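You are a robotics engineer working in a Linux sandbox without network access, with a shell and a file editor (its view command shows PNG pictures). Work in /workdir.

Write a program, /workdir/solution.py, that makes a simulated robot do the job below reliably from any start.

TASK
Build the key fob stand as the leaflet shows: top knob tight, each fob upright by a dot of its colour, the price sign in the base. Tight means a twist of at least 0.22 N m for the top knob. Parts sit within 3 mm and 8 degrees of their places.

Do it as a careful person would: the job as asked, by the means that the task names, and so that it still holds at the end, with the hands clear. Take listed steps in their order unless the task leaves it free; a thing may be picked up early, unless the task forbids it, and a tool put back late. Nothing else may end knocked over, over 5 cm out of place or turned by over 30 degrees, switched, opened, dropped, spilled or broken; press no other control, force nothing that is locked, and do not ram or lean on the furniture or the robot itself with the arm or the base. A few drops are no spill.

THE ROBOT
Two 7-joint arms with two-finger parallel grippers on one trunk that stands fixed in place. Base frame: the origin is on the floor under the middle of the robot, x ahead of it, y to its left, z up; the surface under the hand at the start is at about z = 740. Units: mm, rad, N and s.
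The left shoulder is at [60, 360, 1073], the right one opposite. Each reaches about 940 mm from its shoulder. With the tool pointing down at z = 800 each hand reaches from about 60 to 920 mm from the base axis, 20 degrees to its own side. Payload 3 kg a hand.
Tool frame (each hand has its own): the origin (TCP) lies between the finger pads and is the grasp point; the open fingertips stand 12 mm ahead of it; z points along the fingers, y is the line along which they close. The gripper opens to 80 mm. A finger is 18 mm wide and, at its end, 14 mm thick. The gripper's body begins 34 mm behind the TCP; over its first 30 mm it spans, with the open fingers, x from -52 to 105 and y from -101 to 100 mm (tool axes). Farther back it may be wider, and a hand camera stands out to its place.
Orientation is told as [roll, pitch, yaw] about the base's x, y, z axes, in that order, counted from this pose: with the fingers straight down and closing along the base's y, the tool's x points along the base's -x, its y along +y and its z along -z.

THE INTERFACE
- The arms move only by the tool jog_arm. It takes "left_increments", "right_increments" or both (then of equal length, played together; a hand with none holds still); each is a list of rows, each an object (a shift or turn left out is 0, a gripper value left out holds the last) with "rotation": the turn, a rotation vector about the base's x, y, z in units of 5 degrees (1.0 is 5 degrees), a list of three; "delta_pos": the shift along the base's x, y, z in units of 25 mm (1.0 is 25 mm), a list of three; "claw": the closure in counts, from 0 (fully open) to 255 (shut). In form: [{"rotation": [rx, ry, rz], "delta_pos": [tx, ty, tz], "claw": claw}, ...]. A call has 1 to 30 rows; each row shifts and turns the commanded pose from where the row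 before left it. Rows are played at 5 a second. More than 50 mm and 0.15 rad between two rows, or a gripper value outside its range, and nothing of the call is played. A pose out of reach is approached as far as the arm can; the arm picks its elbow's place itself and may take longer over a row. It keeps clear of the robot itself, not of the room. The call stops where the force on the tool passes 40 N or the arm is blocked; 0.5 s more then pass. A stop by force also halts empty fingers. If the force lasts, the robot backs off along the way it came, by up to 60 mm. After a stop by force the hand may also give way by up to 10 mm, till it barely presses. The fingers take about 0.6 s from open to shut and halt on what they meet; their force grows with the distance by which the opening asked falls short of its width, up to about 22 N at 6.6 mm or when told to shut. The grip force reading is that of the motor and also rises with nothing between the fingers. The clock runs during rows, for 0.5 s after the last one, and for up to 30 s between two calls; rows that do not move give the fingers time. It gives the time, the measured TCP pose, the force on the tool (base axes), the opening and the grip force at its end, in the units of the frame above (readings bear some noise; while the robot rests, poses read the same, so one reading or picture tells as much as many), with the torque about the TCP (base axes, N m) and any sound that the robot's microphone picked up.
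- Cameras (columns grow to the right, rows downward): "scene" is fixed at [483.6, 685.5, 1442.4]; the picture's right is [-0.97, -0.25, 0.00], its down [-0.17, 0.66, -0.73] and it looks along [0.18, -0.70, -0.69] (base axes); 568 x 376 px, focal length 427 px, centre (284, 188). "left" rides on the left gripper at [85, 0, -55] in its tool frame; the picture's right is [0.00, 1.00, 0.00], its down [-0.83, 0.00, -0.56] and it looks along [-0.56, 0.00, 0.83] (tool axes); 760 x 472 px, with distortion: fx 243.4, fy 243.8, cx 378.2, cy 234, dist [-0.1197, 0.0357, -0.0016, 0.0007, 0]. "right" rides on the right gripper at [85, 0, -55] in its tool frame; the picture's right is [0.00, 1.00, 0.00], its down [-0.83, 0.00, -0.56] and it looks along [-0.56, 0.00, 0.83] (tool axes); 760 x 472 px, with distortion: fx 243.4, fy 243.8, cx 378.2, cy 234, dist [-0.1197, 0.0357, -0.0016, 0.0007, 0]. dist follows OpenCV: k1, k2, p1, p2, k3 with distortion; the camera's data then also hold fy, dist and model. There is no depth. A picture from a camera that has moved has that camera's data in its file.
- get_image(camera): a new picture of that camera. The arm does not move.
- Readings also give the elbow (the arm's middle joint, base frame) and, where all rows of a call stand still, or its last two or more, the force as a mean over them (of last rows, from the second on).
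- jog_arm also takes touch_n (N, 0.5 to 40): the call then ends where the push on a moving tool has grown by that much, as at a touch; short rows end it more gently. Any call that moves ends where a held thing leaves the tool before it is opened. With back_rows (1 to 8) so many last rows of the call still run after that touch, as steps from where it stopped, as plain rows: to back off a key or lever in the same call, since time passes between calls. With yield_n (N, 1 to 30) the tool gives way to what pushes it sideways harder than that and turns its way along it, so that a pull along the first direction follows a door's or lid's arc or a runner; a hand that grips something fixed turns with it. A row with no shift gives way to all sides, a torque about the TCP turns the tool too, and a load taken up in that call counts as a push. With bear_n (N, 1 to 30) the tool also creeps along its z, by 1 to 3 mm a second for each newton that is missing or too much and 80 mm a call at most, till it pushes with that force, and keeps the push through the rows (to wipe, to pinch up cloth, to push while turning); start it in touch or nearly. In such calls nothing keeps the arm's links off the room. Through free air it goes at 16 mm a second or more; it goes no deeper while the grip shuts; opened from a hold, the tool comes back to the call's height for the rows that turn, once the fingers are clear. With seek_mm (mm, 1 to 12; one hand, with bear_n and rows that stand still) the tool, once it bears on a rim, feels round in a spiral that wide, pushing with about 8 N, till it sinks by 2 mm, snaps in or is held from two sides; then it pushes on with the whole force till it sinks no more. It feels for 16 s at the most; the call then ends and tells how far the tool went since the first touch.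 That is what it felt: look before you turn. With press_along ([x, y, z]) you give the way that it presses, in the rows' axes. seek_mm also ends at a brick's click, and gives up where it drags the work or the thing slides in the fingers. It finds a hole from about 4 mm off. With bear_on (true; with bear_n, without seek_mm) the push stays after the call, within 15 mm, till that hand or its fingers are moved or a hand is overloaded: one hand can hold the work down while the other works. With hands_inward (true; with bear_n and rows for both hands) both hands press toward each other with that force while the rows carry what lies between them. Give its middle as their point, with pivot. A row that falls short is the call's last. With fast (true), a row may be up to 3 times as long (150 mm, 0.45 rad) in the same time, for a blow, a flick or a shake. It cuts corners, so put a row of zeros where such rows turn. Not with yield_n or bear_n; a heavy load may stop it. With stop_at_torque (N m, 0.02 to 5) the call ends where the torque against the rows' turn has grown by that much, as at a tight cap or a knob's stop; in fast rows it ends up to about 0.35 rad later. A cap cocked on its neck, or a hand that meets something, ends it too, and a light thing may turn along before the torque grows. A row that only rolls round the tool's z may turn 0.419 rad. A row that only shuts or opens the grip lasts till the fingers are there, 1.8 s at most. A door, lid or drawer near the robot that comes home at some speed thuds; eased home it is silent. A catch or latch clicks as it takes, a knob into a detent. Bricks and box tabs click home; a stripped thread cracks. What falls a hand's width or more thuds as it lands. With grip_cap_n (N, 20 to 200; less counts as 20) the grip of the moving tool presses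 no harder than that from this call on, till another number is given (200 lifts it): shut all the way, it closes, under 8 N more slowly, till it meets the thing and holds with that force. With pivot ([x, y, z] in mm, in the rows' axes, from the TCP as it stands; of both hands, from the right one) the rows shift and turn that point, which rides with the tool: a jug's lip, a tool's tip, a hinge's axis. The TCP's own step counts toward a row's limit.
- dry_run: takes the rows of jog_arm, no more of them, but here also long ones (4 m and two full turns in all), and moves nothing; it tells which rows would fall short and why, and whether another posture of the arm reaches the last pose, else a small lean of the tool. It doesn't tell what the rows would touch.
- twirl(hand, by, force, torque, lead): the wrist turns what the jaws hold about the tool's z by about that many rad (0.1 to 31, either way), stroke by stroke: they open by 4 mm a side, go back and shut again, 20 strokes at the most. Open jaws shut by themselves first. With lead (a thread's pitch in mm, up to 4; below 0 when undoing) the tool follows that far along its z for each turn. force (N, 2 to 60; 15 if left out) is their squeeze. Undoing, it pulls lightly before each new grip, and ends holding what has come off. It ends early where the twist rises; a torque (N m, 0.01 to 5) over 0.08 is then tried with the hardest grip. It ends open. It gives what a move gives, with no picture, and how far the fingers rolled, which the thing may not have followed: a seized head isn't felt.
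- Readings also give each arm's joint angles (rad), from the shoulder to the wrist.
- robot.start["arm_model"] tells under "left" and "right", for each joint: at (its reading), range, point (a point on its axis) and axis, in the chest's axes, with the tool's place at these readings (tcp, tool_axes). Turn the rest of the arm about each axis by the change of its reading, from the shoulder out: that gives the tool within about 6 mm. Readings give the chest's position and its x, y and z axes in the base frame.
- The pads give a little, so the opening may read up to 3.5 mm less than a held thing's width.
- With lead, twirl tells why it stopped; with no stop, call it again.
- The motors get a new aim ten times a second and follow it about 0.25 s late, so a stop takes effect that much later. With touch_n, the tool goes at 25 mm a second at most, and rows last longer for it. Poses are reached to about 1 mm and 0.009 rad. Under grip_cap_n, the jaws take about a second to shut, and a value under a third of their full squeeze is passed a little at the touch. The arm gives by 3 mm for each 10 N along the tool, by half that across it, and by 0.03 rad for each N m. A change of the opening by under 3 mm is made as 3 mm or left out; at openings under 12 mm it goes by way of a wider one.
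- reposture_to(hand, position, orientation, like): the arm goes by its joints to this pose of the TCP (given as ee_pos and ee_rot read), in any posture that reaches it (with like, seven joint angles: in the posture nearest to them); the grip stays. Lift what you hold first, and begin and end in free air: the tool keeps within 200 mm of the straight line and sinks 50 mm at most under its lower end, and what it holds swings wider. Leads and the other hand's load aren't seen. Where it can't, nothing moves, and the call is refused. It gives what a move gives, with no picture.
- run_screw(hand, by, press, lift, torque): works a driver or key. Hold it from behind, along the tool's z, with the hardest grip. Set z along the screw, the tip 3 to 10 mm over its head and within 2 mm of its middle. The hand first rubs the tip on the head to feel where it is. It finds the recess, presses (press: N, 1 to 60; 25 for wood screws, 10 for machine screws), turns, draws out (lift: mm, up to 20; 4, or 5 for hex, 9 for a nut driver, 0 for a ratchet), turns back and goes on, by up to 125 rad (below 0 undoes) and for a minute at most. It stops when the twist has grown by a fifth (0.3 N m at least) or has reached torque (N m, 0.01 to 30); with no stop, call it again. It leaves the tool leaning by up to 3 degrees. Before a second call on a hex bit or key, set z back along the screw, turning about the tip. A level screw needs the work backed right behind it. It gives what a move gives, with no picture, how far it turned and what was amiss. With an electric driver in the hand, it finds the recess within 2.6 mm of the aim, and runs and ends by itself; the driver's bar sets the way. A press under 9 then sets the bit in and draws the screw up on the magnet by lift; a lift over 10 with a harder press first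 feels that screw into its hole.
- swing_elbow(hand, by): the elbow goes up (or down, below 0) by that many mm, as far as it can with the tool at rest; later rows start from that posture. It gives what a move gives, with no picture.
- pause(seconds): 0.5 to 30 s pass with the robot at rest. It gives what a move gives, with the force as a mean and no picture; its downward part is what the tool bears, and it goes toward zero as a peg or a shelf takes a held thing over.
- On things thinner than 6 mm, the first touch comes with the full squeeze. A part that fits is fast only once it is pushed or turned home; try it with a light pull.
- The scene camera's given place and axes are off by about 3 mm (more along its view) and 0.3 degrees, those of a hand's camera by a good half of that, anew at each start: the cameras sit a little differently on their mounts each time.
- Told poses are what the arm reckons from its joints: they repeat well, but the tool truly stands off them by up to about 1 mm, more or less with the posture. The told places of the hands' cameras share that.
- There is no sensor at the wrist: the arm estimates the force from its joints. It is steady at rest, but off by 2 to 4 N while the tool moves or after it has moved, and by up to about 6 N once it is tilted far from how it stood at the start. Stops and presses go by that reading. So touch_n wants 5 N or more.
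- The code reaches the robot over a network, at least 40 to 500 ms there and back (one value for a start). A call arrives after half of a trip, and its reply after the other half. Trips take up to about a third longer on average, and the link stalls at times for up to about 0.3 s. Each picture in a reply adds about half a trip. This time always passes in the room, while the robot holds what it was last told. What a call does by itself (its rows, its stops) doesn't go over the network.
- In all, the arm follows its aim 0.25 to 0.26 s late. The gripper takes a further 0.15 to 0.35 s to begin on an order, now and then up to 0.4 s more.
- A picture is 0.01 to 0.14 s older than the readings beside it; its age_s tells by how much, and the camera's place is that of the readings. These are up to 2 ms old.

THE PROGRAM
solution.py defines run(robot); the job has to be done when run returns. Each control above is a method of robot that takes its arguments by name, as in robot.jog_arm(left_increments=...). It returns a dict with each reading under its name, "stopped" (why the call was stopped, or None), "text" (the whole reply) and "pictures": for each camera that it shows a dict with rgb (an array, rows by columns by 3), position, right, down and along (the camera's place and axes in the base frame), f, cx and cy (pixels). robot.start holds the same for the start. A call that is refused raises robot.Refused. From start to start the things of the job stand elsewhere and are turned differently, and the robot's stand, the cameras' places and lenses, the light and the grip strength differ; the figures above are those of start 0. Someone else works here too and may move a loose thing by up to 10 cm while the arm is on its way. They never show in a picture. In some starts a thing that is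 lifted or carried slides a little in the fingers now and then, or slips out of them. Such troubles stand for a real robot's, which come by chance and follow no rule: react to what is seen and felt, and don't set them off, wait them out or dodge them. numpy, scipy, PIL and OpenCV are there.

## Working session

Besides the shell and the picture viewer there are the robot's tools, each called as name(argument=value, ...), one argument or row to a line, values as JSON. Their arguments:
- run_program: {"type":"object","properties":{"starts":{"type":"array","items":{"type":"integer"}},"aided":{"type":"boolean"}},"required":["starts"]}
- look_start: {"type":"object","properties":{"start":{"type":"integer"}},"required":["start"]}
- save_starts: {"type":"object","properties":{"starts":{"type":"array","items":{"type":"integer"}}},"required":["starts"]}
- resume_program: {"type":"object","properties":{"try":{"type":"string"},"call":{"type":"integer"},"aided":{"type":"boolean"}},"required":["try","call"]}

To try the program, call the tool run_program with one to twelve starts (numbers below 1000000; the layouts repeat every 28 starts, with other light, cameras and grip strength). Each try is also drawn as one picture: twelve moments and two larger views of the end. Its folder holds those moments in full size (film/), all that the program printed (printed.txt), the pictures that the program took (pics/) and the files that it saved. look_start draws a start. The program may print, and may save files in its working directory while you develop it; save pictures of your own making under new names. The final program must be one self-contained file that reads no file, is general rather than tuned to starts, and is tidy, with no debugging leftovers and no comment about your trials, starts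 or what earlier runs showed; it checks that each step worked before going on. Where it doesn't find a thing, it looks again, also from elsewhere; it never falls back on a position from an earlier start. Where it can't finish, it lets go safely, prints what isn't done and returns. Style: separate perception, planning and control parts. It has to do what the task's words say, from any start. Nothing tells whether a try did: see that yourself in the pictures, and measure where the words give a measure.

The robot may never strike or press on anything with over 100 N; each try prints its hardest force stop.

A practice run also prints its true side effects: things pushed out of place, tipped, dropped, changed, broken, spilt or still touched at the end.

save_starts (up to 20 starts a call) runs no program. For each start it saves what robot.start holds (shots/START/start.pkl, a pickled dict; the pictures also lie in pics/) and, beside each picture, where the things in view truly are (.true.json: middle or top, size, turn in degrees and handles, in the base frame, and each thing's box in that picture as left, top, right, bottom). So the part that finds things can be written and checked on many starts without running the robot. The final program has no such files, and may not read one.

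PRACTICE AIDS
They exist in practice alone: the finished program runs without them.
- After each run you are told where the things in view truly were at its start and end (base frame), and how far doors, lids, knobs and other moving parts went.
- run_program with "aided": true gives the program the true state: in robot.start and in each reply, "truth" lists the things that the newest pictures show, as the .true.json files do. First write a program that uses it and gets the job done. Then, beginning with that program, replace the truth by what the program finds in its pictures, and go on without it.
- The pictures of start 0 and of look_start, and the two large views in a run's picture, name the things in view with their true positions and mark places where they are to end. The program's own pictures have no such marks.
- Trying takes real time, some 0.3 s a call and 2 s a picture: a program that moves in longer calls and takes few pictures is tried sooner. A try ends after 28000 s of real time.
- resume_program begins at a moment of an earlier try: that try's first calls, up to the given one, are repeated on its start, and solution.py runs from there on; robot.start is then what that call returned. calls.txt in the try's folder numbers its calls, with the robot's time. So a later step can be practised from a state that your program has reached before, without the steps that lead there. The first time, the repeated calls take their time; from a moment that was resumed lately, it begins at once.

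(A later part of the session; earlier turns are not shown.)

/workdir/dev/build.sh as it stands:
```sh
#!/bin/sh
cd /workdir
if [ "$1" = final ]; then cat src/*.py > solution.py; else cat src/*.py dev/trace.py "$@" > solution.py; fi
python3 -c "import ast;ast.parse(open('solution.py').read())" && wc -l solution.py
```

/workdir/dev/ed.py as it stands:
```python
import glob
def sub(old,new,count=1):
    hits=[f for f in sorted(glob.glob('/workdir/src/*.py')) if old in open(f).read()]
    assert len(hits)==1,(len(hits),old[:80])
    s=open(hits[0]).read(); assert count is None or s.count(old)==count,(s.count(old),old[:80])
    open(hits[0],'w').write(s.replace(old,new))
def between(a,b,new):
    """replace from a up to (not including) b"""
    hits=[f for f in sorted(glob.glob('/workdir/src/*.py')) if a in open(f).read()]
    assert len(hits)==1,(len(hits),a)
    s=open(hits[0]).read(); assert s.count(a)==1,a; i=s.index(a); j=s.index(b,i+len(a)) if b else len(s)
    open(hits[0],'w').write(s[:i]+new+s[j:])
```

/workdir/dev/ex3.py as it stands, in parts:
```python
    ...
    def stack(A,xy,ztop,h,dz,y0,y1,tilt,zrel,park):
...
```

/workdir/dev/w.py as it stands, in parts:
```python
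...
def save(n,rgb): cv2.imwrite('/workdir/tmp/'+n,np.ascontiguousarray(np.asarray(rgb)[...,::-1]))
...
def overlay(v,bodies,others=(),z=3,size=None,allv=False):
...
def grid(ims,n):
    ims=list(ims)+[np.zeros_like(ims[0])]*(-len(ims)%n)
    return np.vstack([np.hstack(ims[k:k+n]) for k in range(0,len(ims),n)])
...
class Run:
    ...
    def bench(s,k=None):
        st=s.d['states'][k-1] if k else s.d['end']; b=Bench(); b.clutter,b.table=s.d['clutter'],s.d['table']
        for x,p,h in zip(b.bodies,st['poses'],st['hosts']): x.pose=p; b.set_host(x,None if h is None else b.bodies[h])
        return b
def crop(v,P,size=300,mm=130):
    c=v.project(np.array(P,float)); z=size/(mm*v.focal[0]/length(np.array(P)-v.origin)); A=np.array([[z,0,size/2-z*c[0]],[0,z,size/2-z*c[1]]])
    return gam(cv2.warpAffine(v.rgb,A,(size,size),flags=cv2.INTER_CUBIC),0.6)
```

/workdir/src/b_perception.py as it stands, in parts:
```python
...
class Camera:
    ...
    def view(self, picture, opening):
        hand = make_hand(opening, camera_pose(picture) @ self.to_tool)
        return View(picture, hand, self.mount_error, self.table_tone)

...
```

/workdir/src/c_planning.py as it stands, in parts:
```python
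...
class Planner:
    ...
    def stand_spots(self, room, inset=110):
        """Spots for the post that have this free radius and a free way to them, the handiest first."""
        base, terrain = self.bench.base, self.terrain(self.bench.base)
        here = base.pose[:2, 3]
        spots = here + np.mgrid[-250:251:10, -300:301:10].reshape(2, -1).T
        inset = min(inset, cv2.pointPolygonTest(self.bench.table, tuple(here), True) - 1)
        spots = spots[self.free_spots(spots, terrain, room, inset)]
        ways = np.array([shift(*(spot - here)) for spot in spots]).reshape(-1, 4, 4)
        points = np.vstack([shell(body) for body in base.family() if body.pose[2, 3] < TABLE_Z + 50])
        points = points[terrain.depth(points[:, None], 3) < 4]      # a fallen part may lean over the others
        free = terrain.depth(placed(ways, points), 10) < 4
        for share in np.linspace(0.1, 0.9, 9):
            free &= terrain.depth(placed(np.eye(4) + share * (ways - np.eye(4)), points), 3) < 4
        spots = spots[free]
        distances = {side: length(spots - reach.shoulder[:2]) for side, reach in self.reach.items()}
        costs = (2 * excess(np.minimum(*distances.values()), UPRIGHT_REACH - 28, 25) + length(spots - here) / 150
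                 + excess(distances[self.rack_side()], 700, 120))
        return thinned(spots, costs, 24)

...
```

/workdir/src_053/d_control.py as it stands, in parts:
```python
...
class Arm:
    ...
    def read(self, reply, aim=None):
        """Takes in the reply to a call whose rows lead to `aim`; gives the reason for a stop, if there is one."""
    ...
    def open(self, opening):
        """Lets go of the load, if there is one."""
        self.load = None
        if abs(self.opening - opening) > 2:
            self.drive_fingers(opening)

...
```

```bash
cd /workdir && cat > tmp/e1.py <<'EOF'
exec(open('dev/ed.py').read())
sub("# a fallen part may lean over the others","# not those over which a fallen part leans")
EOF
python3 tmp/e1.py; python3 dev/lint.py | tail -3 | cut -c1-80; dev/build.sh; rm -rf src_055; cp -r src src_055; rm -rf runs/drop*; pgrep -fa "drops.py|mock.py"; df -h /workdir | tail -1
```

```text
undefined set()
foreign attributes Refused T __annotations__ accumulate all any append argmax ar
long []
2492 solution.py
/dev/vda        252G  7.9G   74G  10% /
```

run_program(
  starts=[164,165,166,167,168,169,170,171,172,173,174,175],
)

```text
start 164: the program ran to its end; ended at 1047 s after 500 calls; force stops 0; side effects: none; picture: runs/055_start164/film.png
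truly, at the start (base frame, mm): stand base middle [777.0, 188.0, 847.0], turned -87.0 degrees; short sleeve middle [625.0, 301.0, 750.0], turned -37.0 degrees; long sleeve middle [828.0, 301.0, 767.0], turned -92.0 degrees; orange sleeve middle [612.0, 228.0, 762.0], turned 55.0 degrees; large tier middle [791.0, 461.0, 755.0], turned -62.0 degrees; small tier middle [875.0, 33.0, 755.0], turned -76.0 degrees; red key fob middle [651.0, 5.0, 778.0], turned -86.0 degrees; blue key fob middle [655.0, -57.0, 778.0], turned -86.0 degrees; red key fob middle [691.0, 8.0, 778.0], turned -86.0 degrees; blue key fob middle [695.0, -54.0, 778.0], turned -86.0 degrees; red key fob middle [731.0, 11.0, 778.0], turned -86.0 degrees; blue key fob middle [735.0, -51.0, 778.0], turned -86.0 degrees; red key fob middle [771.0, 13.0, 778.0], turned -86.0 degrees; blue key fob middle [775.0, -49.0, 778.0], turned -86.0 degrees; green key fob middle [659.0, -118.0, 778.0], turned -86.0 degrees; green key fob middle [699.0, -116.0, 778.0], turned -86.0 degrees
truly, at the end (base frame, mm): stand base middle [719.0, 180.0, 847.0], turned 4.0 degrees; long sleeve middle [717.0, 210.0, 841.0], turned 1.0 degrees; orange sleeve middle [717.0, 209.0, 920.0], turned 149.0 degrees; large tier middle [717.0, 210.0, 799.0], turned 4.0 degrees; small tier middle [717.0, 210.0, 883.0], turned 94.0 degrees; red key fob middle [641.0, 204.0, 822.0], turned -86.0 degrees; blue key fob middle [667.0, 153.0, 822.0], turned -41.0 degrees; red key fob middle [722.0, 134.0, 822.0], turned 4.0 degrees; blue key fob middle [767.0, 268.0, 822.0], turned 139.0 degrees; red key fob middle [793.0, 215.0, 822.0], turned 93.0 degrees; blue key fob middle [774.0, 160.0, 822.0], turned 49.0 degrees; red key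 fob middle [712.0, 286.0, 822.0], turned -177.0 degrees; blue key fob middle [659.0, 259.0, 822.0], turned -131.0 degrees; green key fob middle [757.0, 213.0, 906.0], turned 94.0 degrees; green key fob middle [714.0, 249.0, 906.0], turned -176.0 degrees; green key fob middle [719.0, 170.0, 906.0], turned 4.0 degrees
[234] red fob has slipped from the fingers.
[500] The key fob stand is built.
calls 500 pics 80 sim 1046.8 real 1348 heard [37, 56]

start 165: the program ran to its end; ended at 1038 s after 483 calls; force stops 0; side effects: none; picture: runs/055_start165/film.png
truly, at the start (base frame, mm): stand base middle [712.0, 230.0, 847.0], turned -85.0 degrees; short sleeve middle [591.0, 75.0, 750.0], turned 131.0 degrees; long sleeve middle [481.0, 492.0, 767.0], turned -134.0 degrees; orange sleeve middle [543.0, 253.0, 762.0], turned -167.0 degrees; large tier middle [765.0, 480.0, 755.0], turned 76.0 degrees; small tier middle [793.0, 11.0, 755.0], turned -46.0 degrees; red key fob middle [561.0, -51.0, 778.0], turned -83.0 degrees; blue key fob middle [569.0, -112.0, 778.0], turned -83.0 degrees; red key fob middle [601.0, -45.0, 778.0], turned -83.0 degrees; blue key fob middle [608.0, -107.0, 778.0], turned -83.0 degrees; red key fob middle [640.0, -40.0, 778.0], turned -83.0 degrees; blue key fob middle [648.0, -102.0, 778.0], turned -83.0 degrees; red key fob middle [680.0, -35.0, 778.0], turned -83.0 degrees; blue key fob middle [688.0, -97.0, 778.0], turned -83.0 degrees; green key fob middle [577.0, -174.0, 778.0], turned -83.0 degrees; green key fob middle [616.0, -168.0, 778.0], turned -83.0 degrees
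truly, at the end (base frame, mm): stand base middle [642.0, 137.0, 847.0], turned 35.0 degrees; long sleeve middle [625.0, 162.0, 841.0], turned -10.0 degrees; orange sleeve middle [626.0, 162.0, 920.0], turned -42.0 degrees; large tier middle [625.0, 162.0, 799.0], turned -145.0 degrees; small tier middle [625.0, 161.0, 883.0], turned 35.0 degrees; red key fob middle [563.0, 118.0, 822.0], turned -55.0 degrees; blue key fob middle [612.0, 87.0, 822.0], turned -9.0 degrees; red key fob middle [669.0, 99.0, 822.0], turned -145.0 degrees; blue key fob middle [638.0, 237.0, 822.0], turned -10.0 degrees; red key fob middle [687.0, 205.0, 822.0], turned -55.0 degrees; blue key fob middle [551.0, 174.0, 822.0], turned -100.0 degrees; red key fob middle [581.0, 224.0, 822.0], turned 35.0 degrees; blue key fob middle [700.0, 148.0, 822.0], turned -100.0 degrees; green key fob middle [593.0, 139.0, 906.0], turned -55.0 degrees; green key fob middle [658.0, 185.0, 906.0], turned 125.0 degrees; green key fob middle [648.0, 129.0, 906.0], turned 35.0 degrees
[483] The key fob stand is built.
calls 483 pics 73 sim 1037.7 real 1352 heard [37, 61]

start 166: the program ran to its end; ended at 1296 s after 559 calls; force stops 0; side effects: none; picture: runs/055_start166/film.png
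truly, at the start (base frame, mm): stand base middle [783.0, -149.0, 847.0], turned -107.0 degrees; short sleeve middle [625.0, -117.0, 750.0], turned 84.0 degrees; long sleeve middle [612.0, -207.0, 767.0], turned 72.0 degrees; orange sleeve middle [716.0, 71.0, 762.0], turned 57.0 degrees; large tier middle [882.0, 98.0, 755.0], turned 75.0 degrees; small tier middle [806.0, -350.0, 755.0], turned -80.0 degrees; red key fob middle [586.0, -316.0, 778.0], turned -103.0 degrees; blue key fob middle [572.0, -376.0, 778.0], turned -103.0 degrees; red key fob middle [625.0, -325.0, 778.0], turned -103.0 degrees; blue key fob middle [612.0, -385.0, 778.0], turned -103.0 degrees; red key fob middle [664.0, -333.0, 778.0], turned -103.0 degrees; blue key fob middle [651.0, -394.0, 778.0], turned -103.0 degrees; red key fob middle [703.0, -342.0, 778.0], turned -103.0 degrees; blue key fob middle [690.0, -403.0, 778.0], turned -103.0 degrees; green key fob middle [559.0, -437.0, 778.0], turned -103.0 degrees; green key fob middle [598.0, -446.0, 778.0], turned -103.0 degrees
truly, at the end (base frame, mm): stand base middle [783.0, -149.0, 847.0], turned -107.0 degrees; short sleeve middle [812.0, -158.0, 774.0], turned 82.0 degrees; long sleeve middle [612.0, -207.0, 767.0], turned 72.0 degrees; orange sleeve middle [716.0, 71.0, 762.0], turned 57.0 degrees; large tier middle [882.0, 98.0, 755.0], turned 75.0 degrees; small tier middle [806.0, -350.0, 755.0], turned -80.0 degrees; red key fob middle [586.0, -316.0, 778.0], turned -103.0 degrees; blue key fob middle [572.0, -376.0, 778.0], turned -103.0 degrees; red key fob middle [625.0, -325.0, 778.0], turned -103.0 degrees; blue key fob middle [612.0, -385.0, 778.0], turned -103.0 degrees; red key fob middle [664.0, -333.0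, 778.0], turned -103.0 degrees; blue key fob middle [651.0, -394.0, 778.0], turned -103.0 degrees; red key fob middle [703.0, -342.0, 778.0], turned -103.0 degrees; blue key fob middle [690.0, -403.0, 778.0], turned -103.0 degrees; green key fob middle [559.0, -437.0, 778.0], turned -103.0 degrees; green key fob middle [598.0, -446.0, 778.0], turned -103.0 degrees
[48] short sleeve does not sit in its place.
[87] short sleeve is not to be seen.
[123] short sleeve is not to be seen.
[160] short sleeve is not to be seen.
[194] short sleeve is not to be seen.
[230] short sleeve is not to be seen.
[265] short sleeve is not to be seen.
[301] short sleeve is not to be seen.
[336] short sleeve is not to be seen.
[371] short sleeve is not to be seen.
[407] short sleeve is not to be seen.
[444] short sleeve is not to be seen.
[480] short sleeve is not to be seen.
[518] short sleeve is not to be seen.
[556] short sleeve is not to be seen.
[556] Stopped, as the work does not get on.
[559] Not done: short sleeve not in place, large tier not in place, long sleeve not in place, small tier not in plac
calls 559 pics 141 sim 1296.2 real 1321 heard [38]

start 167: the program ran to its end; ended at 1070 s after 490 calls; force stops 0; side effects: none; picture: runs/055_start167/film.png
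truly, at the start (base frame, mm): stand base middle [690.0, -60.0, 847.0], turned -82.0 degrees; short sleeve middle [598.0, 263.0, 750.0], turned 107.0 degrees; long sleeve middle [581.0, -181.0, 767.0], turned -87.0 degrees; orange sleeve middle [604.0, 133.0, 762.0], turned 128.0 degrees; large tier middle [802.0, 217.0, 755.0], turned -67.0 degrees; small tier middle [759.0, -264.0, 755.0], turned -113.0 degrees; red key fob middle [526.0, -236.0, 778.0], turned -101.0 degrees; blue key fob middle [515.0, -297.0, 778.0], turned -101.0 degrees; red key fob middle [566.0, -244.0, 778.0], turned -101.0 degrees; blue key fob middle [554.0, -305.0, 778.0], turned -101.0 degrees; red key fob middle [605.0, -251.0, 778.0], turned -101.0 degrees; blue key fob middle [594.0, -312.0, 778.0], turned -101.0 degrees; red key fob middle [644.0, -258.0, 778.0], turned -101.0 degrees; blue key fob middle [633.0, -319.0, 778.0], turned -101.0 degrees; green key fob middle [504.0, -358.0, 778.0], turned -101.0 degrees; green key fob middle [543.0, -365.0, 778.0], turned -101.0 degrees
truly, at the end (base frame, mm): stand base middle [696.0, -43.0, 847.0], turned -112.0 degrees; long sleeve middle [723.0, -54.0, 841.0], turned -127.0 degrees; orange sleeve middle [724.0, -55.0, 920.0], turned 90.0 degrees; large tier middle [724.0, -55.0, 799.0], turned -113.0 degrees; small tier middle [724.0, -55.0, 883.0], turned -113.0 degrees; red key fob middle [753.0, 16.0, 822.0], turned 157.0 degrees; blue key fob middle [753.0, -125.0, 822.0], turned 22.0 degrees; red key fob middle [654.0, -25.0, 822.0], turned -113.0 degrees; blue key fob middle [795.0, -26.0, 822.0], turned -67.0 degrees; red key fob middle [695.0, -125.0, 822.0], turned 157.0 degrees; blue key fob middle [653.0,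 -83.0, 822.0], turned 112.0 degrees; red key fob middle [794.0, -84.0, 822.0], turned -113.0 degrees; blue key fob middle [696.0, 16.0, 822.0], turned 22.0 degrees; green key fob middle [761.0, -71.0, 906.0], turned 67.0 degrees; green key fob middle [687.0, -39.0, 906.0], turned 67.0 degrees; green key fob middle [740.0, -18.0, 906.0], turned -23.0 degrees
[459] holder is not where it was.
[490] The key fob stand is built.
calls 490 pics 78 sim 1069.9 real 1407 heard [39, 58]

start 168: the program ran to its end; ended at 1097 s after 476 calls; force stops 1, the hardest at 40 N; side effects: none; picture: runs/055_start168/film.png
truly, at the start (base frame, mm): stand base middle [710.0, -51.0, 847.0], turned -104.0 degrees; short sleeve middle [552.0, -41.0, 750.0], turned -76.0 degrees; long sleeve middle [588.0, 247.0, 767.0], turned -62.0 degrees; orange sleeve middle [688.0, 358.0, 762.0], turned -148.0 degrees; large tier middle [770.0, 176.0, 755.0], turned -16.0 degrees; small tier middle [770.0, -241.0, 755.0], turned -121.0 degrees; red key fob middle [528.0, -184.0, 778.0], turned -104.0 degrees; blue key fob middle [514.0, -244.0, 778.0], turned -104.0 degrees; red key fob middle [567.0, -194.0, 778.0], turned -104.0 degrees; blue key fob middle [552.0, -254.0, 778.0], turned -104.0 degrees; red key fob middle [606.0, -203.0, 778.0], turned -104.0 degrees; blue key fob middle [591.0, -263.0, 778.0], turned -104.0 degrees; red key fob middle [645.0, -213.0, 778.0], turned -104.0 degrees; blue key fob middle [630.0, -273.0, 778.0], turned -104.0 degrees; green key fob middle [499.0, -305.0, 778.0], turned -104.0 degrees; green key fob middle [538.0, -314.0, 778.0], turned -104.0 degrees
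truly, at the end (base frame, mm): stand base middle [725.0, -57.0, 847.0], turned 14.0 degrees; long sleeve middle [718.0, -28.0, 841.0], turned 59.0 degrees; orange sleeve middle [717.0, -29.0, 920.0], turned -59.0 degrees; large tier middle [718.0, -28.0, 799.0], turned 104.0 degrees; small tier middle [718.0, -28.0, 883.0], turned 13.0 degrees; red key fob middle [644.0, -47.0, 822.0], turned -76.0 degrees; blue key fob middle [678.0, -94.0, 822.0], turned -31.0 degrees; red key fob middle [791.0, -10.0, 822.0], turned -76.0 degrees; blue key fob middle [757.0, 37.0, 822.0], turned -32.0 degrees; red key fob middle [736.0, -102.0, 822.0], turned -166.0 degrees; blue key fob middle [783.0, -68.0, 822.0], turned -121.0 degrees; red key fob middle [699.0, 46.0, 822.0], turned 14.0 degrees; blue key fob middle [652.0, 11.0, 822.0], turned 59.0 degrees; green key fob middle [757.0, -19.0, 906.0], turned 104.0 degrees; green key fob middle [709.0, 10.0, 906.0], turned -167.0 degrees; green key fob middle [679.0, -38.0, 906.0], turned 103.0 degrees
[476] The key fob stand is built.
calls 476 pics 75 sim 1096.5 real 1388 heard [37, 66]

start 169: the program ran to its end; ended at 1264 s after 547 calls; force stops 0; side effects: none; picture: runs/055_start169/film.png
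truly, at the start (base frame, mm): stand base middle [718.0, 57.0, 847.0], turned -85.0 degrees; short sleeve middle [518.0, 119.0, 750.0], turned -52.0 degrees; long sleeve middle [507.0, 262.0, 767.0], turned -116.0 degrees; orange sleeve middle [574.0, 364.0, 762.0], turned 0.0 degrees; large tier middle [734.0, 283.0, 755.0], turned 105.0 degrees; small tier middle [776.0, -113.0, 755.0], turned -68.0 degrees; red key fob middle [564.0, -150.0, 778.0], turned -82.0 degrees; blue key fob middle [573.0, -212.0, 778.0], turned -82.0 degrees; red key fob middle [604.0, -145.0, 778.0], turned -82.0 degrees; blue key fob middle [612.0, -206.0, 778.0], turned -82.0 degrees; red key fob middle [643.0, -139.0, 778.0], turned -82.0 degrees; blue key fob middle [652.0, -200.0, 778.0], turned -82.0 degrees; red key fob middle [683.0, -133.0, 778.0], turned -82.0 degrees; blue key fob middle [692.0, -195.0, 778.0], turned -82.0 degrees; green key fob middle [581.0, -273.0, 778.0], turned -82.0 degrees; green key fob middle [621.0, -267.0, 778.0], turned -82.0 degrees
truly, at the end (base frame, mm): stand base middle [702.0, 42.0, 847.0], turned 31.0 degrees; long sleeve middle [686.0, 67.0, 841.0], turned 4.0 degrees; orange sleeve middle [686.0, 67.0, 920.0], turned 120.0 degrees; large tier middle [686.0, 67.0, 799.0], turned -149.0 degrees; small tier middle [686.0, 67.0, 883.0], turned 31.0 degrees; red key fob middle [621.0, 28.0, 822.0], turned -59.0 degrees; blue key fob middle [667.0, -7.0, 822.0], turned -14.0 degrees; red key fob middle [751.0, 107.0, 822.0], turned -59.0 degrees; blue key fob middle [759.0, 49.0, 822.0], turned -104.0 degrees; red key fob middle [725.0, 2.0, 822.0], turned 31.0 degrees; blue key fob middle [704.0, 141.0, 822.0], turned -14.0 degrees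; red key fob middle [646.0, 133.0, 822.0], turned 31.0 degrees; blue key fob middle [612.0, 85.0, 822.0], turned 75.0 degrees; green key fob middle [706.0, 32.0, 906.0], turned 30.0 degrees; green key fob middle [665.0, 102.0, 906.0], turned 31.0 degrees; green key fob middle [652.0, 47.0, 906.0], turned 121.0 degrees
[547] The key fob stand is built.
calls 547 pics 77 sim 1263.7 real 1663 heard [37, 56]

start 170: the program ran to its end; ended at 1041 s after 478 calls; force stops 0; side effects: none; picture: runs/055_start170/film.png
truly, at the start (base frame, mm): stand base middle [709.0, 97.0, 847.0], turned -101.0 degrees; short sleeve middle [623.0, 316.0, 750.0], turned -36.0 degrees; long sleeve middle [665.0, 434.0, 767.0], turned -40.0 degrees; orange sleeve middle [536.0, 102.0, 762.0], turned 149.0 degrees; large tier middle [846.0, 415.0, 755.0], turned -121.0 degrees; small tier middle [786.0, -86.0, 755.0], turned -89.0 degrees; red key fob middle [558.0, -79.0, 778.0], turned -94.0 degrees; blue key fob middle [553.0, -141.0, 778.0], turned -94.0 degrees; red key fob middle [598.0, -82.0, 778.0], turned -94.0 degrees; blue key fob middle [593.0, -144.0, 778.0], turned -94.0 degrees; red key fob middle [638.0, -85.0, 778.0], turned -94.0 degrees; blue key fob middle [633.0, -147.0, 778.0], turned -94.0 degrees; red key fob middle [678.0, -88.0, 778.0], turned -94.0 degrees; blue key fob middle [673.0, -150.0, 778.0], turned -94.0 degrees; green key fob middle [548.0, -203.0, 778.0], turned -94.0 degrees; green key fob middle [588.0, -206.0, 778.0], turned -94.0 degrees
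truly, at the end (base frame, mm): stand base middle [672.0, 83.0, 847.0], turned 19.0 degrees; long sleeve middle [662.0, 112.0, 841.0], turned 84.0 degrees; orange sleeve middle [662.0, 111.0, 920.0], turned -86.0 degrees; large tier middle [662.0, 112.0, 799.0], turned 19.0 degrees; small tier middle [662.0, 111.0, 883.0], turned 19.0 degrees; red key fob middle [590.0, 87.0, 822.0], turned -71.0 degrees; blue key fob middle [628.0, 43.0, 822.0], turned -26.0 degrees; red key fob middle [734.0, 136.0, 822.0], turned -72.0 degrees; blue key fob middle [696.0, 180.0, 822.0], turned -27.0 degrees; red key fob middle [686.0, 40.0, 822.0], turned -162.0 degrees; blue key fob middle [730.0, 78.0, 822.0], turned -117.0 degrees; red key fob middle [638.0, 184.0, 822.0], turned 19.0 degrees; blue key fob middle [594.0, 145.0, 822.0], turned 64.0 degrees; green key fob middle [675.0, 73.0, 906.0], turned 19.0 degrees; green key fob middle [649.0, 149.0, 906.0], turned -161.0 degrees; green key fob middle [700.0, 125.0, 906.0], turned 109.0 degrees
[478] The key fob stand is built.
calls 478 pics 75 sim 1040.6 real 1321 heard [37, 57]

start 171: the program ran to its end; ended at 1042 s after 457 calls; force stops 0; side effects: none; picture: runs/055_start171/film.png
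truly, at the start (base frame, mm): stand base middle [674.0, -111.0, 847.0], turned -93.0 degrees; short sleeve middle [698.0, 306.0, 750.0], turned 176.0 degrees; long sleeve middle [508.0, -76.0, 767.0], turned -50.0 degrees; orange sleeve middle [548.0, 163.0, 762.0], turned -111.0 degrees; large tier middle [696.0, 99.0, 755.0], turned -19.0 degrees; small tier middle [776.0, -295.0, 755.0], turned -94.0 degrees; red key fob middle [530.0, -263.0, 778.0], turned -94.0 degrees; blue key fob middle [525.0, -325.0, 778.0], turned -94.0 degrees; red key fob middle [570.0, -266.0, 778.0], turned -94.0 degrees; blue key fob middle [565.0, -328.0, 778.0], turned -94.0 degrees; red key fob middle [610.0, -269.0, 778.0], turned -94.0 degrees; blue key fob middle [605.0, -331.0, 778.0], turned -94.0 degrees; red key fob middle [649.0, -272.0, 778.0], turned -94.0 degrees; blue key fob middle [645.0, -334.0, 778.0], turned -94.0 degrees; green key fob middle [520.0, -387.0, 778.0], turned -94.0 degrees; green key fob middle [560.0, -390.0, 778.0], turned -94.0 degrees
truly, at the end (base frame, mm): stand base middle [679.0, -97.0, 847.0], turned -34.0 degrees; long sleeve middle [696.0, -73.0, 841.0], turned 14.0 degrees; orange sleeve middle [697.0, -73.0, 920.0], turned -49.0 degrees; large tier middle [696.0, -72.0, 799.0], turned 56.0 degrees; small tier middle [697.0, -72.0, 883.0], turned -34.0 degrees; red key fob middle [634.0, -29.0, 822.0], turned -124.0 degrees; blue key fob middle [771.0, -58.0, 822.0], turned 101.0 degrees; red key fob middle [654.0, -135.0, 822.0], turned -34.0 degrees; blue key fob middle [681.0, 2.0, 822.0], turned 11.0 degrees; red key fob middle [759.0, -115.0, 822.0], turned -124.0 degrees; blue key fob middle [710.0, -147.0, 822.0],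 turned -169.0 degrees; red key fob middle [739.0, -9.0, 822.0], turned -34.0 degrees; blue key fob middle [621.0, -87.0, 822.0], turned 101.0 degrees; green key fob middle [664.0, -50.0, 906.0], turned -124.0 degrees; green key fob middle [674.0, -106.0, 906.0], turned 146.0 degrees; green key fob middle [730.0, -95.0, 906.0], turned -124.0 degrees
[457] The key fob stand is built.
calls 457 pics 75 sim 1042.1 real 1383 heard [38, 61]

start 172: the program ran to its end; ended at 1066 s after 462 calls; force stops 0; side effects: none; picture: runs/055_start172/film.png
truly, at the start (base frame, mm): stand base middle [745.0, 139.0, 847.0], turned -125.0 degrees; short sleeve middle [607.0, 387.0, 750.0], turned 144.0 degrees; long sleeve middle [622.0, 316.0, 767.0], turned 110.0 degrees; orange sleeve middle [563.0, 71.0, 762.0], turned 125.0 degrees; large tier middle [785.0, 428.0, 755.0], turned 78.0 degrees; small tier middle [838.0, -64.0, 755.0], turned -163.0 degrees; red key fob middle [611.0, -89.0, 778.0], turned -84.0 degrees; blue key fob middle [617.0, -150.0, 778.0], turned -84.0 degrees; red key fob middle [651.0, -85.0, 778.0], turned -84.0 degrees; blue key fob middle [657.0, -146.0, 778.0], turned -84.0 degrees; red key fob middle [691.0, -81.0, 778.0], turned -84.0 degrees; blue key fob middle [697.0, -142.0, 778.0], turned -84.0 degrees; red key fob middle [731.0, -76.0, 778.0], turned -84.0 degrees; blue key fob middle [737.0, -138.0, 778.0], turned -84.0 degrees; green key fob middle [624.0, -212.0, 778.0], turned -84.0 degrees; green key fob middle [664.0, -208.0, 778.0], turned -84.0 degrees
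truly, at the end (base frame, mm): stand base middle [679.0, 83.0, 847.0], turned 22.0 degrees; long sleeve middle [668.0, 111.0, 841.0], turned -107.0 degrees; orange sleeve middle [668.0, 111.0, 920.0], turned -93.0 degrees; large tier middle [668.0, 111.0, 799.0], turned -158.0 degrees; small tier middle [668.0, 111.0, 883.0], turned 22.0 degrees; red key fob middle [739.0, 140.0, 822.0], turned 112.0 degrees; blue key fob middle [738.0, 81.0, 822.0], turned 67.0 degrees; red key fob middle [697.0, 40.0, 822.0], turned 22.0 degrees; blue key fob middle [598.0, 141.0, 822.0], turned -114.0 degrees; red key fob middle [597.0, 83.0, 822.0], turned 111.0 degrees; blue key fob middle [637.0, 41.0, 822.0], turned 157.0 degrees; red key fob middle [640.0, 182.0, 822.0], turned -159.0 degrees; blue key fob middle [698.0, 181.0, 822.0], turned 156.0 degrees; green key fob middle [705.0, 125.0, 906.0], turned 111.0 degrees; green key fob middle [631.0, 96.0, 906.0], turned 112.0 degrees; green key fob middle [653.0, 149.0, 906.0], turned 22.0 degrees
[462] The key fob stand is built.
calls 462 pics 73 sim 1065.9 real 1354 heard [37, 60]

start 173: the program ran to its end; ended at 1232 s after 493 calls; force stops 0; side effects: none; picture: runs/055_start173/film.png
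truly, at the start (base frame, mm): stand base middle [816.0, -79.0, 847.0], turned -101.0 degrees; short sleeve middle [683.0, -11.0, 750.0], turned -109.0 degrees; long sleeve middle [807.0, 309.0, 767.0], turned -42.0 degrees; orange sleeve middle [655.0, -121.0, 762.0], turned -128.0 degrees; large tier middle [906.0, 130.0, 755.0], turned -170.0 degrees; small tier middle [877.0, -255.0, 755.0], turned -172.0 degrees; red key fob middle [666.0, -230.0, 778.0], turned -99.0 degrees; blue key fob middle [656.0, -291.0, 778.0], turned -99.0 degrees; red key fob middle [705.0, -236.0, 778.0], turned -99.0 degrees; blue key fob middle [695.0, -297.0, 778.0], turned -99.0 degrees; red key fob middle [745.0, -243.0, 778.0], turned -99.0 degrees; blue key fob middle [735.0, -304.0, 778.0], turned -99.0 degrees; red key fob middle [784.0, -249.0, 778.0], turned -99.0 degrees; blue key fob middle [774.0, -310.0, 778.0], turned -99.0 degrees; green key fob middle [646.0, -352.0, 778.0], turned -99.0 degrees; green key fob middle [685.0, -359.0, 778.0], turned -99.0 degrees
truly, at the end (base frame, mm): stand base middle [738.0, -42.0, 847.0], turned -103.0 degrees; long sleeve middle [768.0, -49.0, 841.0], turned -100.0 degrees; orange sleeve middle [767.0, -48.0, 920.0], turned -126.0 degrees; large tier middle [768.0, -49.0, 799.0], turned 167.0 degrees; small tier middle [768.0, -48.0, 883.0], turned 166.0 degrees; red key fob middle [785.0, 26.0, 822.0], turned 167.0 degrees; blue key fob middle [808.0, -113.0, 822.0], turned 32.0 degrees; red key fob middle [750.0, -122.0, 822.0], turned 167.0 degrees; blue key fob middle [703.0, -89.0, 822.0], turned 121.0 degrees; red key fob middle [694.0, -31.0, 822.0], turned 77.0 degrees; blue key fob middle [727.0, 16.0, 822.0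], turned 32.0 degrees; red key fob middle [842.0, -66.0, 822.0], turned 76.0 degrees; blue key fob middle [833.0, -9.0, 822.0], turned 121.0 degrees; green key fob middle [776.0, -9.0, 906.0], turned 166.0 degrees; green key fob middle [806.0, -57.0, 906.0], turned -103.0 degrees; green key fob middle [758.0, -87.0, 906.0], turned 166.0 degrees
[493] The key fob stand is built.
calls 493 pics 79 sim 1232.2 real 1541 heard [38, 91]

start 174: the program ran to its end; ended at 2334 s after 1381 calls; force stops 0; side effects: none; picture: runs/055_start174/film.png
truly, at the start (base frame, mm): stand base middle [759.0, 83.0, 847.0], turned -97.0 degrees; short sleeve middle [658.0, 229.0, 750.0], turned -155.0 degrees; long sleeve middle [914.0, 144.0, 767.0], turned 80.0 degrees; orange sleeve middle [584.0, 25.0, 762.0], turned 164.0 degrees; large tier middle [764.0, 379.0, 755.0], turned -87.0 degrees; small tier middle [842.0, -92.0, 755.0], turned -167.0 degrees; red key fob middle [610.0, -101.0, 778.0], turned -87.0 degrees; blue key fob middle [613.0, -163.0, 778.0], turned -87.0 degrees; red key fob middle [650.0, -98.0, 778.0], turned -87.0 degrees; blue key fob middle [653.0, -160.0, 778.0], turned -87.0 degrees; red key fob middle [690.0, -96.0, 778.0], turned -87.0 degrees; blue key fob middle [693.0, -158.0, 778.0], turned -87.0 degrees; red key fob middle [729.0, -94.0, 778.0], turned -87.0 degrees; blue key fob middle [733.0, -156.0, 778.0], turned -87.0 degrees; green key fob middle [616.0, -224.0, 778.0], turned -87.0 degrees; green key fob middle [656.0, -222.0, 778.0], turned -87.0 degrees
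truly, at the end (base frame, mm): stand base middle [637.0, 285.0, 847.0], turned -97.0 degrees; long sleeve middle [906.0, 141.0, 767.0], turned 91.0 degrees; orange sleeve middle [584.0, 25.0, 762.0], turned 164.0 degrees; large tier middle [667.0, 282.0, 799.0], turned -97.0 degrees; small tier middle [842.0, -92.0, 755.0], turned -167.0 degrees; red key fob middle [610.0, -101.0, 778.0], turned -87.0 degrees; blue key fob middle [613.0, -163.0, 778.0], turned -87.0 degrees; red key fob middle [650.0, -98.0, 778.0], turned -87.0 degrees; blue key fob middle [653.0, -160.0, 778.0], turned -87.0 degrees; red key fob middle [690.0, -96.0, 778.0], turned -87.0 degrees; blue key fob middle [693.0, -158.0, 778.0], turned -87.0 degrees; red key fob middle [729.0, -94.0, 778.0], turned -87.0 degrees; blue key fob middle [733.0, -156.0, 778.0], turned -87.0 degrees; green key fob middle [616.0, -224.0, 778.0], turned -87.0 degrees; green key fob middle [656.0, -222.0, 778.0], turned -87.0 degrees; green key fob middle [696.0, -220.0, 778.0], turned -87.0 degrees
[187] long sleeve does not go into its place.
[287] long sleeve does not go into its place.
[392] long sleeve does not go into its place.
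[497] long sleeve does not go into its place.
[607] long sleeve does not go into its place.
[715] long sleeve does not go into its place.
[823] long sleeve does not go into its place.
[931] long sleeve does not go into its place.
[1040] long sleeve does not go into its place.
[1146] long sleeve does not go into its place.
[1265] long sleeve does not go into its place.
[1371] long sleeve does not go into its place.
[1371] Stopped, as the work does not get on.
[1381] Not done: long sleeve not in place, small tier not in place, orange sleeve not in place, knob not in place, re
calls 1381 pics 91 sim 2334.2 real 3147 heard [37, 66]

start 175: the program ran to its end; ended at 970 s after 452 calls; force stops 0; side effects: none; picture: runs/055_start175/film.png
truly, at the start (base frame, mm): stand base middle [677.0, 181.0, 847.0], turned -64.0 degrees; short sleeve middle [527.0, 73.0, 750.0], turned 137.0 degrees; long sleeve middle [506.0, 318.0, 767.0], turned -113.0 degrees; orange sleeve middle [430.0, 385.0, 762.0], turned -177.0 degrees; large tier middle [656.0, 476.0, 755.0], turned -106.0 degrees; small tier middle [843.0, 7.0, 755.0], turned -6.0 degrees; red key fob middle [587.0, -61.0, 778.0], turned -75.0 degrees; blue key fob middle [603.0, -121.0, 778.0], turned -75.0 degrees; red key fob middle [626.0, -51.0, 778.0], turned -75.0 degrees; blue key fob middle [641.0, -111.0, 778.0], turned -75.0 degrees; red key fob middle [664.0, -41.0, 778.0], turned -75.0 degrees; blue key fob middle [680.0, -101.0, 778.0], turned -75.0 degrees; red key fob middle [703.0, -31.0, 778.0], turned -75.0 degrees; blue key fob middle [719.0, -91.0, 778.0], turned -75.0 degrees; green key fob middle [619.0, -181.0, 778.0], turned -75.0 degrees; green key fob middle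 [657.0, -171.0, 778.0], turned -75.0 degrees
truly, at the end (base frame, mm): stand base middle [595.0, 141.0, 847.0], turned -63.0 degrees; long sleeve middle [623.0, 154.0, 841.0], turned -112.0 degrees; orange sleeve middle [623.0, 155.0, 920.0], turned -172.0 degrees; large tier middle [623.0, 155.0, 799.0], turned -63.0 degrees; small tier middle [622.0, 155.0, 883.0], turned 26.0 degrees; red key fob middle [588.0, 223.0, 822.0], turned -153.0 degrees; blue key fob middle [647.0, 227.0, 822.0], turned 162.0 degrees; red key fob middle [554.0, 121.0, 822.0], turned 117.0 degrees; blue key fob middle [695.0, 130.0, 822.0], turned 72.0 degrees; red key fob middle [691.0, 188.0, 822.0], turned 116.0 degrees; blue key fob middle [550.0, 179.0, 822.0], turned 72.0 degrees; red key fob middle [657.0, 86.0, 822.0], turned 27.0 degrees; blue key fob middle [598.0, 83.0, 822.0], turned -19.0 degrees; green key fob middle [586.0, 137.0, 906.0], turned -64.0 degrees; green key fob middle [605.0, 191.0, 906.0], turned -154.0 degrees; green key fob middle [658.0, 173.0, 906.0], turned 117.0 degrees
[452] The key fob stand is built.
calls 452 pics 71 sim 970.4 real 1205 heard [37, 56]
```

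```bash
cd /workdir && awk '$1>=36 && $1<=60' runs/055_start166/log.txt | grep "fit\|search\|PRINT" | cut -c1-190; echo; grep -B4 -A2 "passed\|40 N\|force on" runs/055_start168/log.txt | grep -v "grown\|grew\|touch" | cut -c1-100,150-290 | head -12; echo; awk '$1>=60 && $1<=125' runs/055_start174/log.txt | grep "fit\|search\|PRINT\|choose\|feel\|shift" | cut -c1-220 | head -24
```

```text
  41    77  fit sits short sleeve pic 11 [ 811.9 -157.3  765.     0.2    0.1    0. ] d [ 0.22 -0.68 -0.03  0.24  0.08  0.  ] sup 0.07 pres 0.97
  45    81  fit sits short sleeve pic 12 [ 812.2 -157.6  766.3    0.3    0.2    0. ] d [ 0.53 -0.96  1.31  0.31  0.17 -0.  ] sup 0.14 pres 1.00
  48    84  fit sits short sleeve pic 13 [ 811.7 -156.6  764.9    0.     0.    -0. ] d [ 0.02 -0.02 -0.06  0.01  0.01 -0.  ] sup 0.05 pres 0.98
  48    84  PRINT Trying again, as the short sleeve does not sit in its place.
  54    90   search base pic 15 2 True [ 813.  -157.1  847.5] z [-0.0, -0.0, 1.0] xz -0.00 None
  60    98   search short sleeve pic 17 2 False [ 811.9 -157.8  774. ] z [0.01, 0.0, 1.0] xz -0.01 base

  55   111  pic 14 left
  55   111  fit grip_seen large tier pic 14 [738.8 -59.2 964.5   0.5  -0.4  76.4] d [ 0.    0.09 -0.
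  55   111  fit grip_seen large tier pic 14 [738.8 -59.2 964.5   0.5  -0.4  76.4] d [ 0.    0.09 -0.
  56   113  jog l 1  [740.3 -58.9 997. ] [  0.1 -15.3 -58.6] F [-0.8 -0.8 -1.8] Tz 0.06 w 33.8 q [ 0 
  58   117   jog l 1  [740.3 -58.4 969.5] [  0.1 -15.2 -58.1] F [ 0.1 -0.7 -1.4] Tz 0.08 w 33.8 q [   
  59   118  = feel [739.9 -58.4 959.5   0.  -15.2 -58.3] -> 7.86
  60   119  jog l 1  [740.3 -58.5 971.1] [  0.1 -15.2 -58.1] F [ 0.2 -1.2 -2.9] Tz 0.00 w 33.8 q [ 0 
  61   120  jog l 1  [739.6 -57.6 971.7] [  0.2 -15.3 -58.1] F [-0.1 -1.3 -2.4] Tz -0.04 w 33.8 q [   
  63   123   jog l 1  [740.  -57.7 968.4] [  0.1 -15.2 -58.6] F [-0.4 -1.8 -2.8] Tz 0.01 w 33.8 q [   
--
 140   284  fit refine base pic 27 [739.  -55.6 739.5   0.1  -0.1 -13.4] d [-0.34  0.    0.22 -0.35 
 140   284  fit grip_seen knob pic 27 [739.1 -57.2 969.4   0.1   0.1   1.5] d [ 0.22  0.19  1.3   0.

  61   123  = feel [789.2  77.9 958.7   0.  -15.3 -66.9] -> 8.04
  64   126  = feel [787.2  78.1 958.7   0.  -15.3 -66.9] -> 0.24
  65   129  = feel [787.2  78.1 925.5   0.  -15.3 -66.9] -> -0.58
  69   137  fit sits large tier pic 15 [786.8  78.1 782.3  -0.2   0.3  -7.4] d [-1.34  0.02  0.11 -0.12  0.29 -0.47] sup 0.90 pres 0.99
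  70   137  > shift_stand left H([  0.   0. 184.] z[ 0.3  0.  -1. ] w14+14) [756.6  69.3 738.2   0.3   0.5  -6.9]
  73   154   fit refine base pic 16 [785.1  79.6 738.4   0.2   0.7  -7.3] d [-1.53  0.29  0.16 -0.03  0.21 -0.46] sup 0.85 pres 0.90
  75   158   = feel [785.1  79.6 922.4   0.  -15.   -7.3] -> 0.84
  78   165   = feel [755.9  68.4 920.2   0.3 -15.1  -7. ] -> 2.10
  83   173   fit refine base pic 17 [757.3  68.  737.3   0.1   0.4  -6.7] d [ 0.74 -1.34 -0.94 -0.19 -0.1   0.15] sup 0.86 pres 0.91
  84   173  > shift_stand left H([  0.   0. 184.] z[-0.  -0.7 -0.7] w14+14) [667.3 258.  737.3   0.1   0.4  -6.7]
  86   191   fit refine base pic 18 [756.4  68.8 738.3   0.4   0.6  -7.1] d [-0.93  0.84  1.07  0.33  0.25 -0.4 ] sup 0.83 pres 0.70
  88   196   = feel [756.4  68.8 922.3   0.  -45.  -97.1] -> -0.14
  91   206   = feel [668.6 259.1 919.2  -0.5 -45.2 -96.4] -> 3.40
  97   218   fit refine base pic 19 [667.2 257.3 737.1   0.1   0.1  -6.8] d [-0.15 -0.68 -0.16 -0.1  -0.21 -0.09] sup 0.85 pres 0.87
  99   218  = choose -> T(left long sleeve c7.7 pick[ 911.9  142.   788.    -0.    38.  -165. ] place[ 667.6  257.1  918.4    0.    38.  -126.8] drop59)
 103   240  fit refine long sleeve pic 20 [912.8 143.8 738.5   0.    0.   -0. ] d [ 0.9   1.81 -1.49  0.02  0.03 -0.  ] sup 0.82 pres 0.82
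 105   244  = feel [ 912.8  143.8  786.5    0.    38.  -165. ] -> -0.31
 109   254  fit refine base pic 21 [665.6 259.9 737.5   0.   -0.1  -7.1] d [-1.54  2.6   0.42 -0.06 -0.22 -0.31] sup 0.88 pres 0.85
 109   254  fit grip_seen long sleeve pic 21 [668.3 257.1 961.5   0.5  -0.1  38.1] d [ 0.04 -0.06 -1.31  0.47 -0.08  0.  ] sup 0.54 pres 
 109   254  fit grip_seen long sleeve pic 21 [668.1 257.  958.1   0.9  -2.1  38.1] d [-0.17  0.04 -4.7   0.39 -2.17  0.08] sup 0.58 pres 
 113   262  = feel [ 665.3  259.8  973.2    0.    38.  -127.1] -> 12.18
 116   265  = feel [ 666.1  260.4  973.2    0.    38.  -127.1] -> 13.08
 121   271  = feel [ 664.5  259.2  973.2    0.    38.  -127.1] -> 14.18
```

```bash
cd /workdir && cat > tmp/t166.py <<'EOF'
exec(open('dev/w.py').read())
R=Run('055_start166'); B=R.bench(11); s=B.stack[0]
a=[crop(R.view(k),s.middle,300,110) for k in (11,12,13,17)]
R=Run('055_start174'); b=[]
for k in (20,21):
    B=R.bench(k); s=B.stack[2]; v=R.view(k); b+=[crop(v,s.middle,300,120),overlay(v,[s],B.bodies,size=300)]
save('a.png',grid(a+b,4))
EOF
python3 tmp/t166.py; grep "stopped" runs/055_start168/log.txt | grep -v "touch_n" | sed 's/ q \[[^]]*\]//' | cut -c1-330 | head -5; awk '$1>=105 && $1<=125' runs/055_start174/log.txt | grep " jog" | sed 's/ q \[.*//' | cut -c1-150; sed -n 1,13p src/b_perception.py; sed -n '/^def measure_edges/,/^class TopView/p' src/b_perception.py
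```

```text
 165   489    twi r 0 {'by': 31, 'force': 30, 'torque': 0.2, 'lead': 1.0} [736.4 -57.2 956.1] [ -0.3   0.3 122.3] F [0.1 0.3 0.3] Tz -0.08 w 53.8 the twist at the wrist rose to the torque asked for  ['fingers rolled: 3.648', 'strokes: 4', 'stopped: the twist at the wrist rose to the torque asked for']
 320   798  jog r 1  [ 591.1 -261.2  783.6] [  0.1 -24.1 166.6] F [ 1.  -1.3 -1.1] Tz -0.04 w 27.1 stopped in row 1 (right hand): the force on the tool passed its limit at 40 N (the readings are from after the  
 105   244   jog l 7 {'touch_n': 9} [912.7 144.2 786.2] [  -0.1   37.9 -165.1] F [ 1.3 -0.1  0.9] Tz 0.03 w 46.1
 106   247  jog l 1  [912.8 144.2 786.6] [   0.    37.9 -165.1] F [1.4 0.2 0.7] Tz -0.06 w 31.7
 107   248  jog l 4  [912.3 144.  792.3] [  -0.1   37.9 -165.1] F [ 2.   0.4 -0.2] Tz 0.04 w 31.7
 108   254  jog l 26  [ 668.1  257.  1010.5] [   0.1   38.1 -126.9] F [ 1.9 -0.3 -0.6] Tz 0.26 w 31.7
 110   256  jog l 1  [ 666.   259.5 1009.8] [   0.1   38.1 -126.9] F [ 2.2 -0.7 -1. ] Tz 0.38 w 31.7
 111   259   jog l 13 {'touch_n': 6.0} [666.2 259.  985.9] [   0.5   38.2 -126.6] F [ 1.1 -0.7 -0.3] Tz 0.18 w 31.7
 112   260   jog l 1  [665.8 259.2 987.2] [  -0.1   37.9 -127.1] F [ 0.8 -0.4 -1.2] Tz 0.18 w 31.7
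 113   262   jog l 5 {'touch_n': 6.0} [666.  258.4 985.4] [   0.4   37.9 -126.8] F [ 2.9 -2.   0.3] Tz 0.29 w 31.7
 114   263  jog l 1  [665.8 260.4 988.8] [   0.2   37.9 -126.9] F [ 0.6 -0.7 -0.7] Tz 0.24 w 31.7
 115   264  jog l 1  [665.9 260.  988.9] [   0.2   37.9 -127. ] F [ 0.5 -0.7 -0.8] Tz 0.23 w 31.7
 116   265   jog l 6 {'touch_n': 6.0} [666.5 260.3 986.3] [   0.6   38.  -126.8] F [ 1.8 -1.2  1.1] Tz 0.15 w 31.7
 117   266  jog l 1  [666.1 260.5 989.3] [  -0.1   38.1 -127.2] F [ 1.1 -0.8 -0.9] Tz 0.15 w 31.7
 118   267  jog l 1  [664.  259.  990.4] [   0.    38.1 -127.2] F [1.6 0.1 0. ] Tz 0.20 w 31.7
 119   269   jog l 6 {'touch_n': 6.0} [664.1 259.4 987.3] [   0.    38.1 -127.2] F [ 1.6 -0.4  1. ] Tz 0.26 w 31.7
 120   270   jog l 1  [664.  259.3 989.4] [   0.    38.1 -127.2] F [ 1.7 -0.7 -1.2] Tz 0.19 w 31.7
 121   271   jog l 6 {'touch_n': 6.0} [664.  259.2 987.4] [   0.2   38.2 -127.1] F [ 1.3 -0.1 -0.4] Tz 0.23 w 31.7
 122   272  jog l 1  [664.2 259.4 990.9] [   0.1   37.7 -127.1] F [ 1.6 -0.3 -1.9] Tz 0.28 w 31.7
 123   273  jog l 1  [665.  259.9 990.8] [   0.    37.7 -127.1] F [ 1.6 -0.4 -1.8] Tz 0.32 w 31.7
 124   275   jog l 6 {'touch_n': 6.0} [664.6 260.8 987.2] [   0.1   37.7 -127.1] F [ 0.7 -0.4  0.2] Tz 0.21 w 31.7
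 125   276   jog l 1  [664.6 260.6 989.3] [   0.1   37.7 -127.1] F [ 0.8 -0.7 -0.6] Tz 0.20 w 31.7
# =============================================================================
# Perception
# =============================================================================

CELL = 3.0
SIGHTED, SUPPORTED = 0.42, 0.38     # the least score of a sighting, and the least support of a fit
RESTING_BONUS = 0.06    # a part is likelier to lie or stand than to lean
# How far a thing may be off, along and about each axis.
ROUGH, FINE, LYING = (2.5, 2.5, 1, 0.2, 0.2, 2.5), (1, 1, 0.4, 0.1, 0.1, 1.5), (2.5, 2.5, 0, 0, 0, 5)
WORK_AREA = (330.0, 1140.0, -690.0, 750.0)
TONE_WEIGHTS = np.array([1 / 0.45, 1 / 0.08, 1 / 0.1], np.float32)


def measure_edges(view, bodies, scene, reach):
    """Looks up to `reach` mm to either side of each visible edge of the bodies."""
    points, tangents, before, after = visible_edges(view, bodies, scene)
    if not len(points):
        return Edges(*[np.zeros((0, 3))] * 4)
    pixels = view.project(points)
    along = unit(view.project(points + 0.1 * tangents) - pixels)
    normal = np.c_[along[:, 1], -along[:, 0]]
    gradient = np.stack([((view.project(points + 0.1 * axis) - pixels) * normal).sum(1) * 10
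                         for axis in np.eye(3)], 1)
    span = np.ceil(np.clip(reach * np.percentile(length(gradient), 80), 3, 30)) + 2
    steps = np.arange(-span, span + 0.1, 0.5)
    line = pixels[:, None] + steps[:, None] * normal[:, None]
    profile = np.mean([sample(view.rgb, line + aside * along[:, None], cv2.INTER_CUBIC) for aside in (-1, 0, 1)], 0)
    slope = length(profile[:, 4:-2] - profile[:, 2:-4])
    low, middle, high = slope[:, :-2], slope[:, 1:-1], slope[:, 2:]
    offsets = steps[4:-4] + 0.25 * (low - high) / np.minimum(low + high - 2 * middle, -1e-6)
    tones = view.tones(profile) * TONE_WEIGHTS
    wanted = (TONE_MEANS[after] - TONE_MEANS[before]) * TONE_WEIGHTS
    agreement = np.einsum("nsc,nc->ns", tones[:, 8:] - tones[:, :-8], wanted / (wanted ** 2).sum(1)[:, None])
    peak = middle >= ndimage.maximum_filter1d(slope, 7, axis=1)[:, 1:-1]
    quality = np.clip(agreement / 0.45, 0, 1) ** 2 * peak * (middle > 2)
    best = np.argsort(np.abs(steps[4:-4]) * 0.3 / span - quality, axis=1)[:, :3]
    quality = np.take_along_axis(quality, best, 1)
    return Edges(points, gradient, np.take_along_axis(offsets, best, 1) * (quality > 0), quality)


def solve_edges(edges, frame, spread, so_far, window):
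    """The small motion, in `frame`, that lays the model's edges on those found, and how well each lies."""
    pull = edges.gradient @ frame[:3, :3]
    jacobian = np.c_[pull, np.radians(np.cross(apply(inverse(frame), edges.points), pull))]
    prior = np.diag(1 / np.maximum(spread, 1e-3) ** 2)
    step, weight = np.zeros(6), np.zeros(len(pull))
    for width in np.geomspace(max(window, 0.6), 0.6, 12):
        miss = (edges.offsets - (jacobian @ step)[:, None]) / width
        likely = edges.quality * np.exp(-0.5 * miss ** 2)
        likely /= likely.sum(1, keepdims=True) + 0.1
        weight, trust = likely.sum(1), 1 / max(width, 1.0) ** 2
        step = np.linalg.solve(trust * jacobian.T @ (weight[:, None] * jacobian) + prior,
                               trust * jacobian.T @ (likely * edges.offsets).sum(1) - prior @ so_far)
    return step, weight


def fit(body, views, others, spread, frame=None):
    """Fits a body and its riders to the pictures, without moving it.

    `spread` tells how far it may be off along and about the axes of `frame` (by default those of
    the base, at the body). Gives the pose and the share of the visible edges that bear it out.
    """
    family, start, spread = body.family(), body.pose, np.array(spread, float)
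    frame = shift(*start[:3, 3]) if frame is None else frame
    others = [other for other in others if other not in family]
    total, reach, weight = np.zeros(6), 2 * spread[:3].max() + 1, ()
    for _ in range(5):
        found = [measure_edges(view, family, Scene(family + others + [view.hand]), reach) for view in views]
        edges = Edges(*(np.vstack([getattr(one, name) for one in found]) for name in Edges.__annotations__))
        if len(edges.points) < 8:
            weight = ()
            break
        step, weight = solve_edges(edges, frame, spread, total, reach * np.median(length(edges.gradient)) / 2)
        total += step
        body.move_to(frame @ motion(total) @ inverse(frame) @ start)
        reach = max(reach / 3, 1.5)
        if length(step) < 0.25:
            break
    pose = body.pose
    body.move_to(start)
    return pose, float(np.mean(weight)) if len(weight) else 0.0


class TopView:
```

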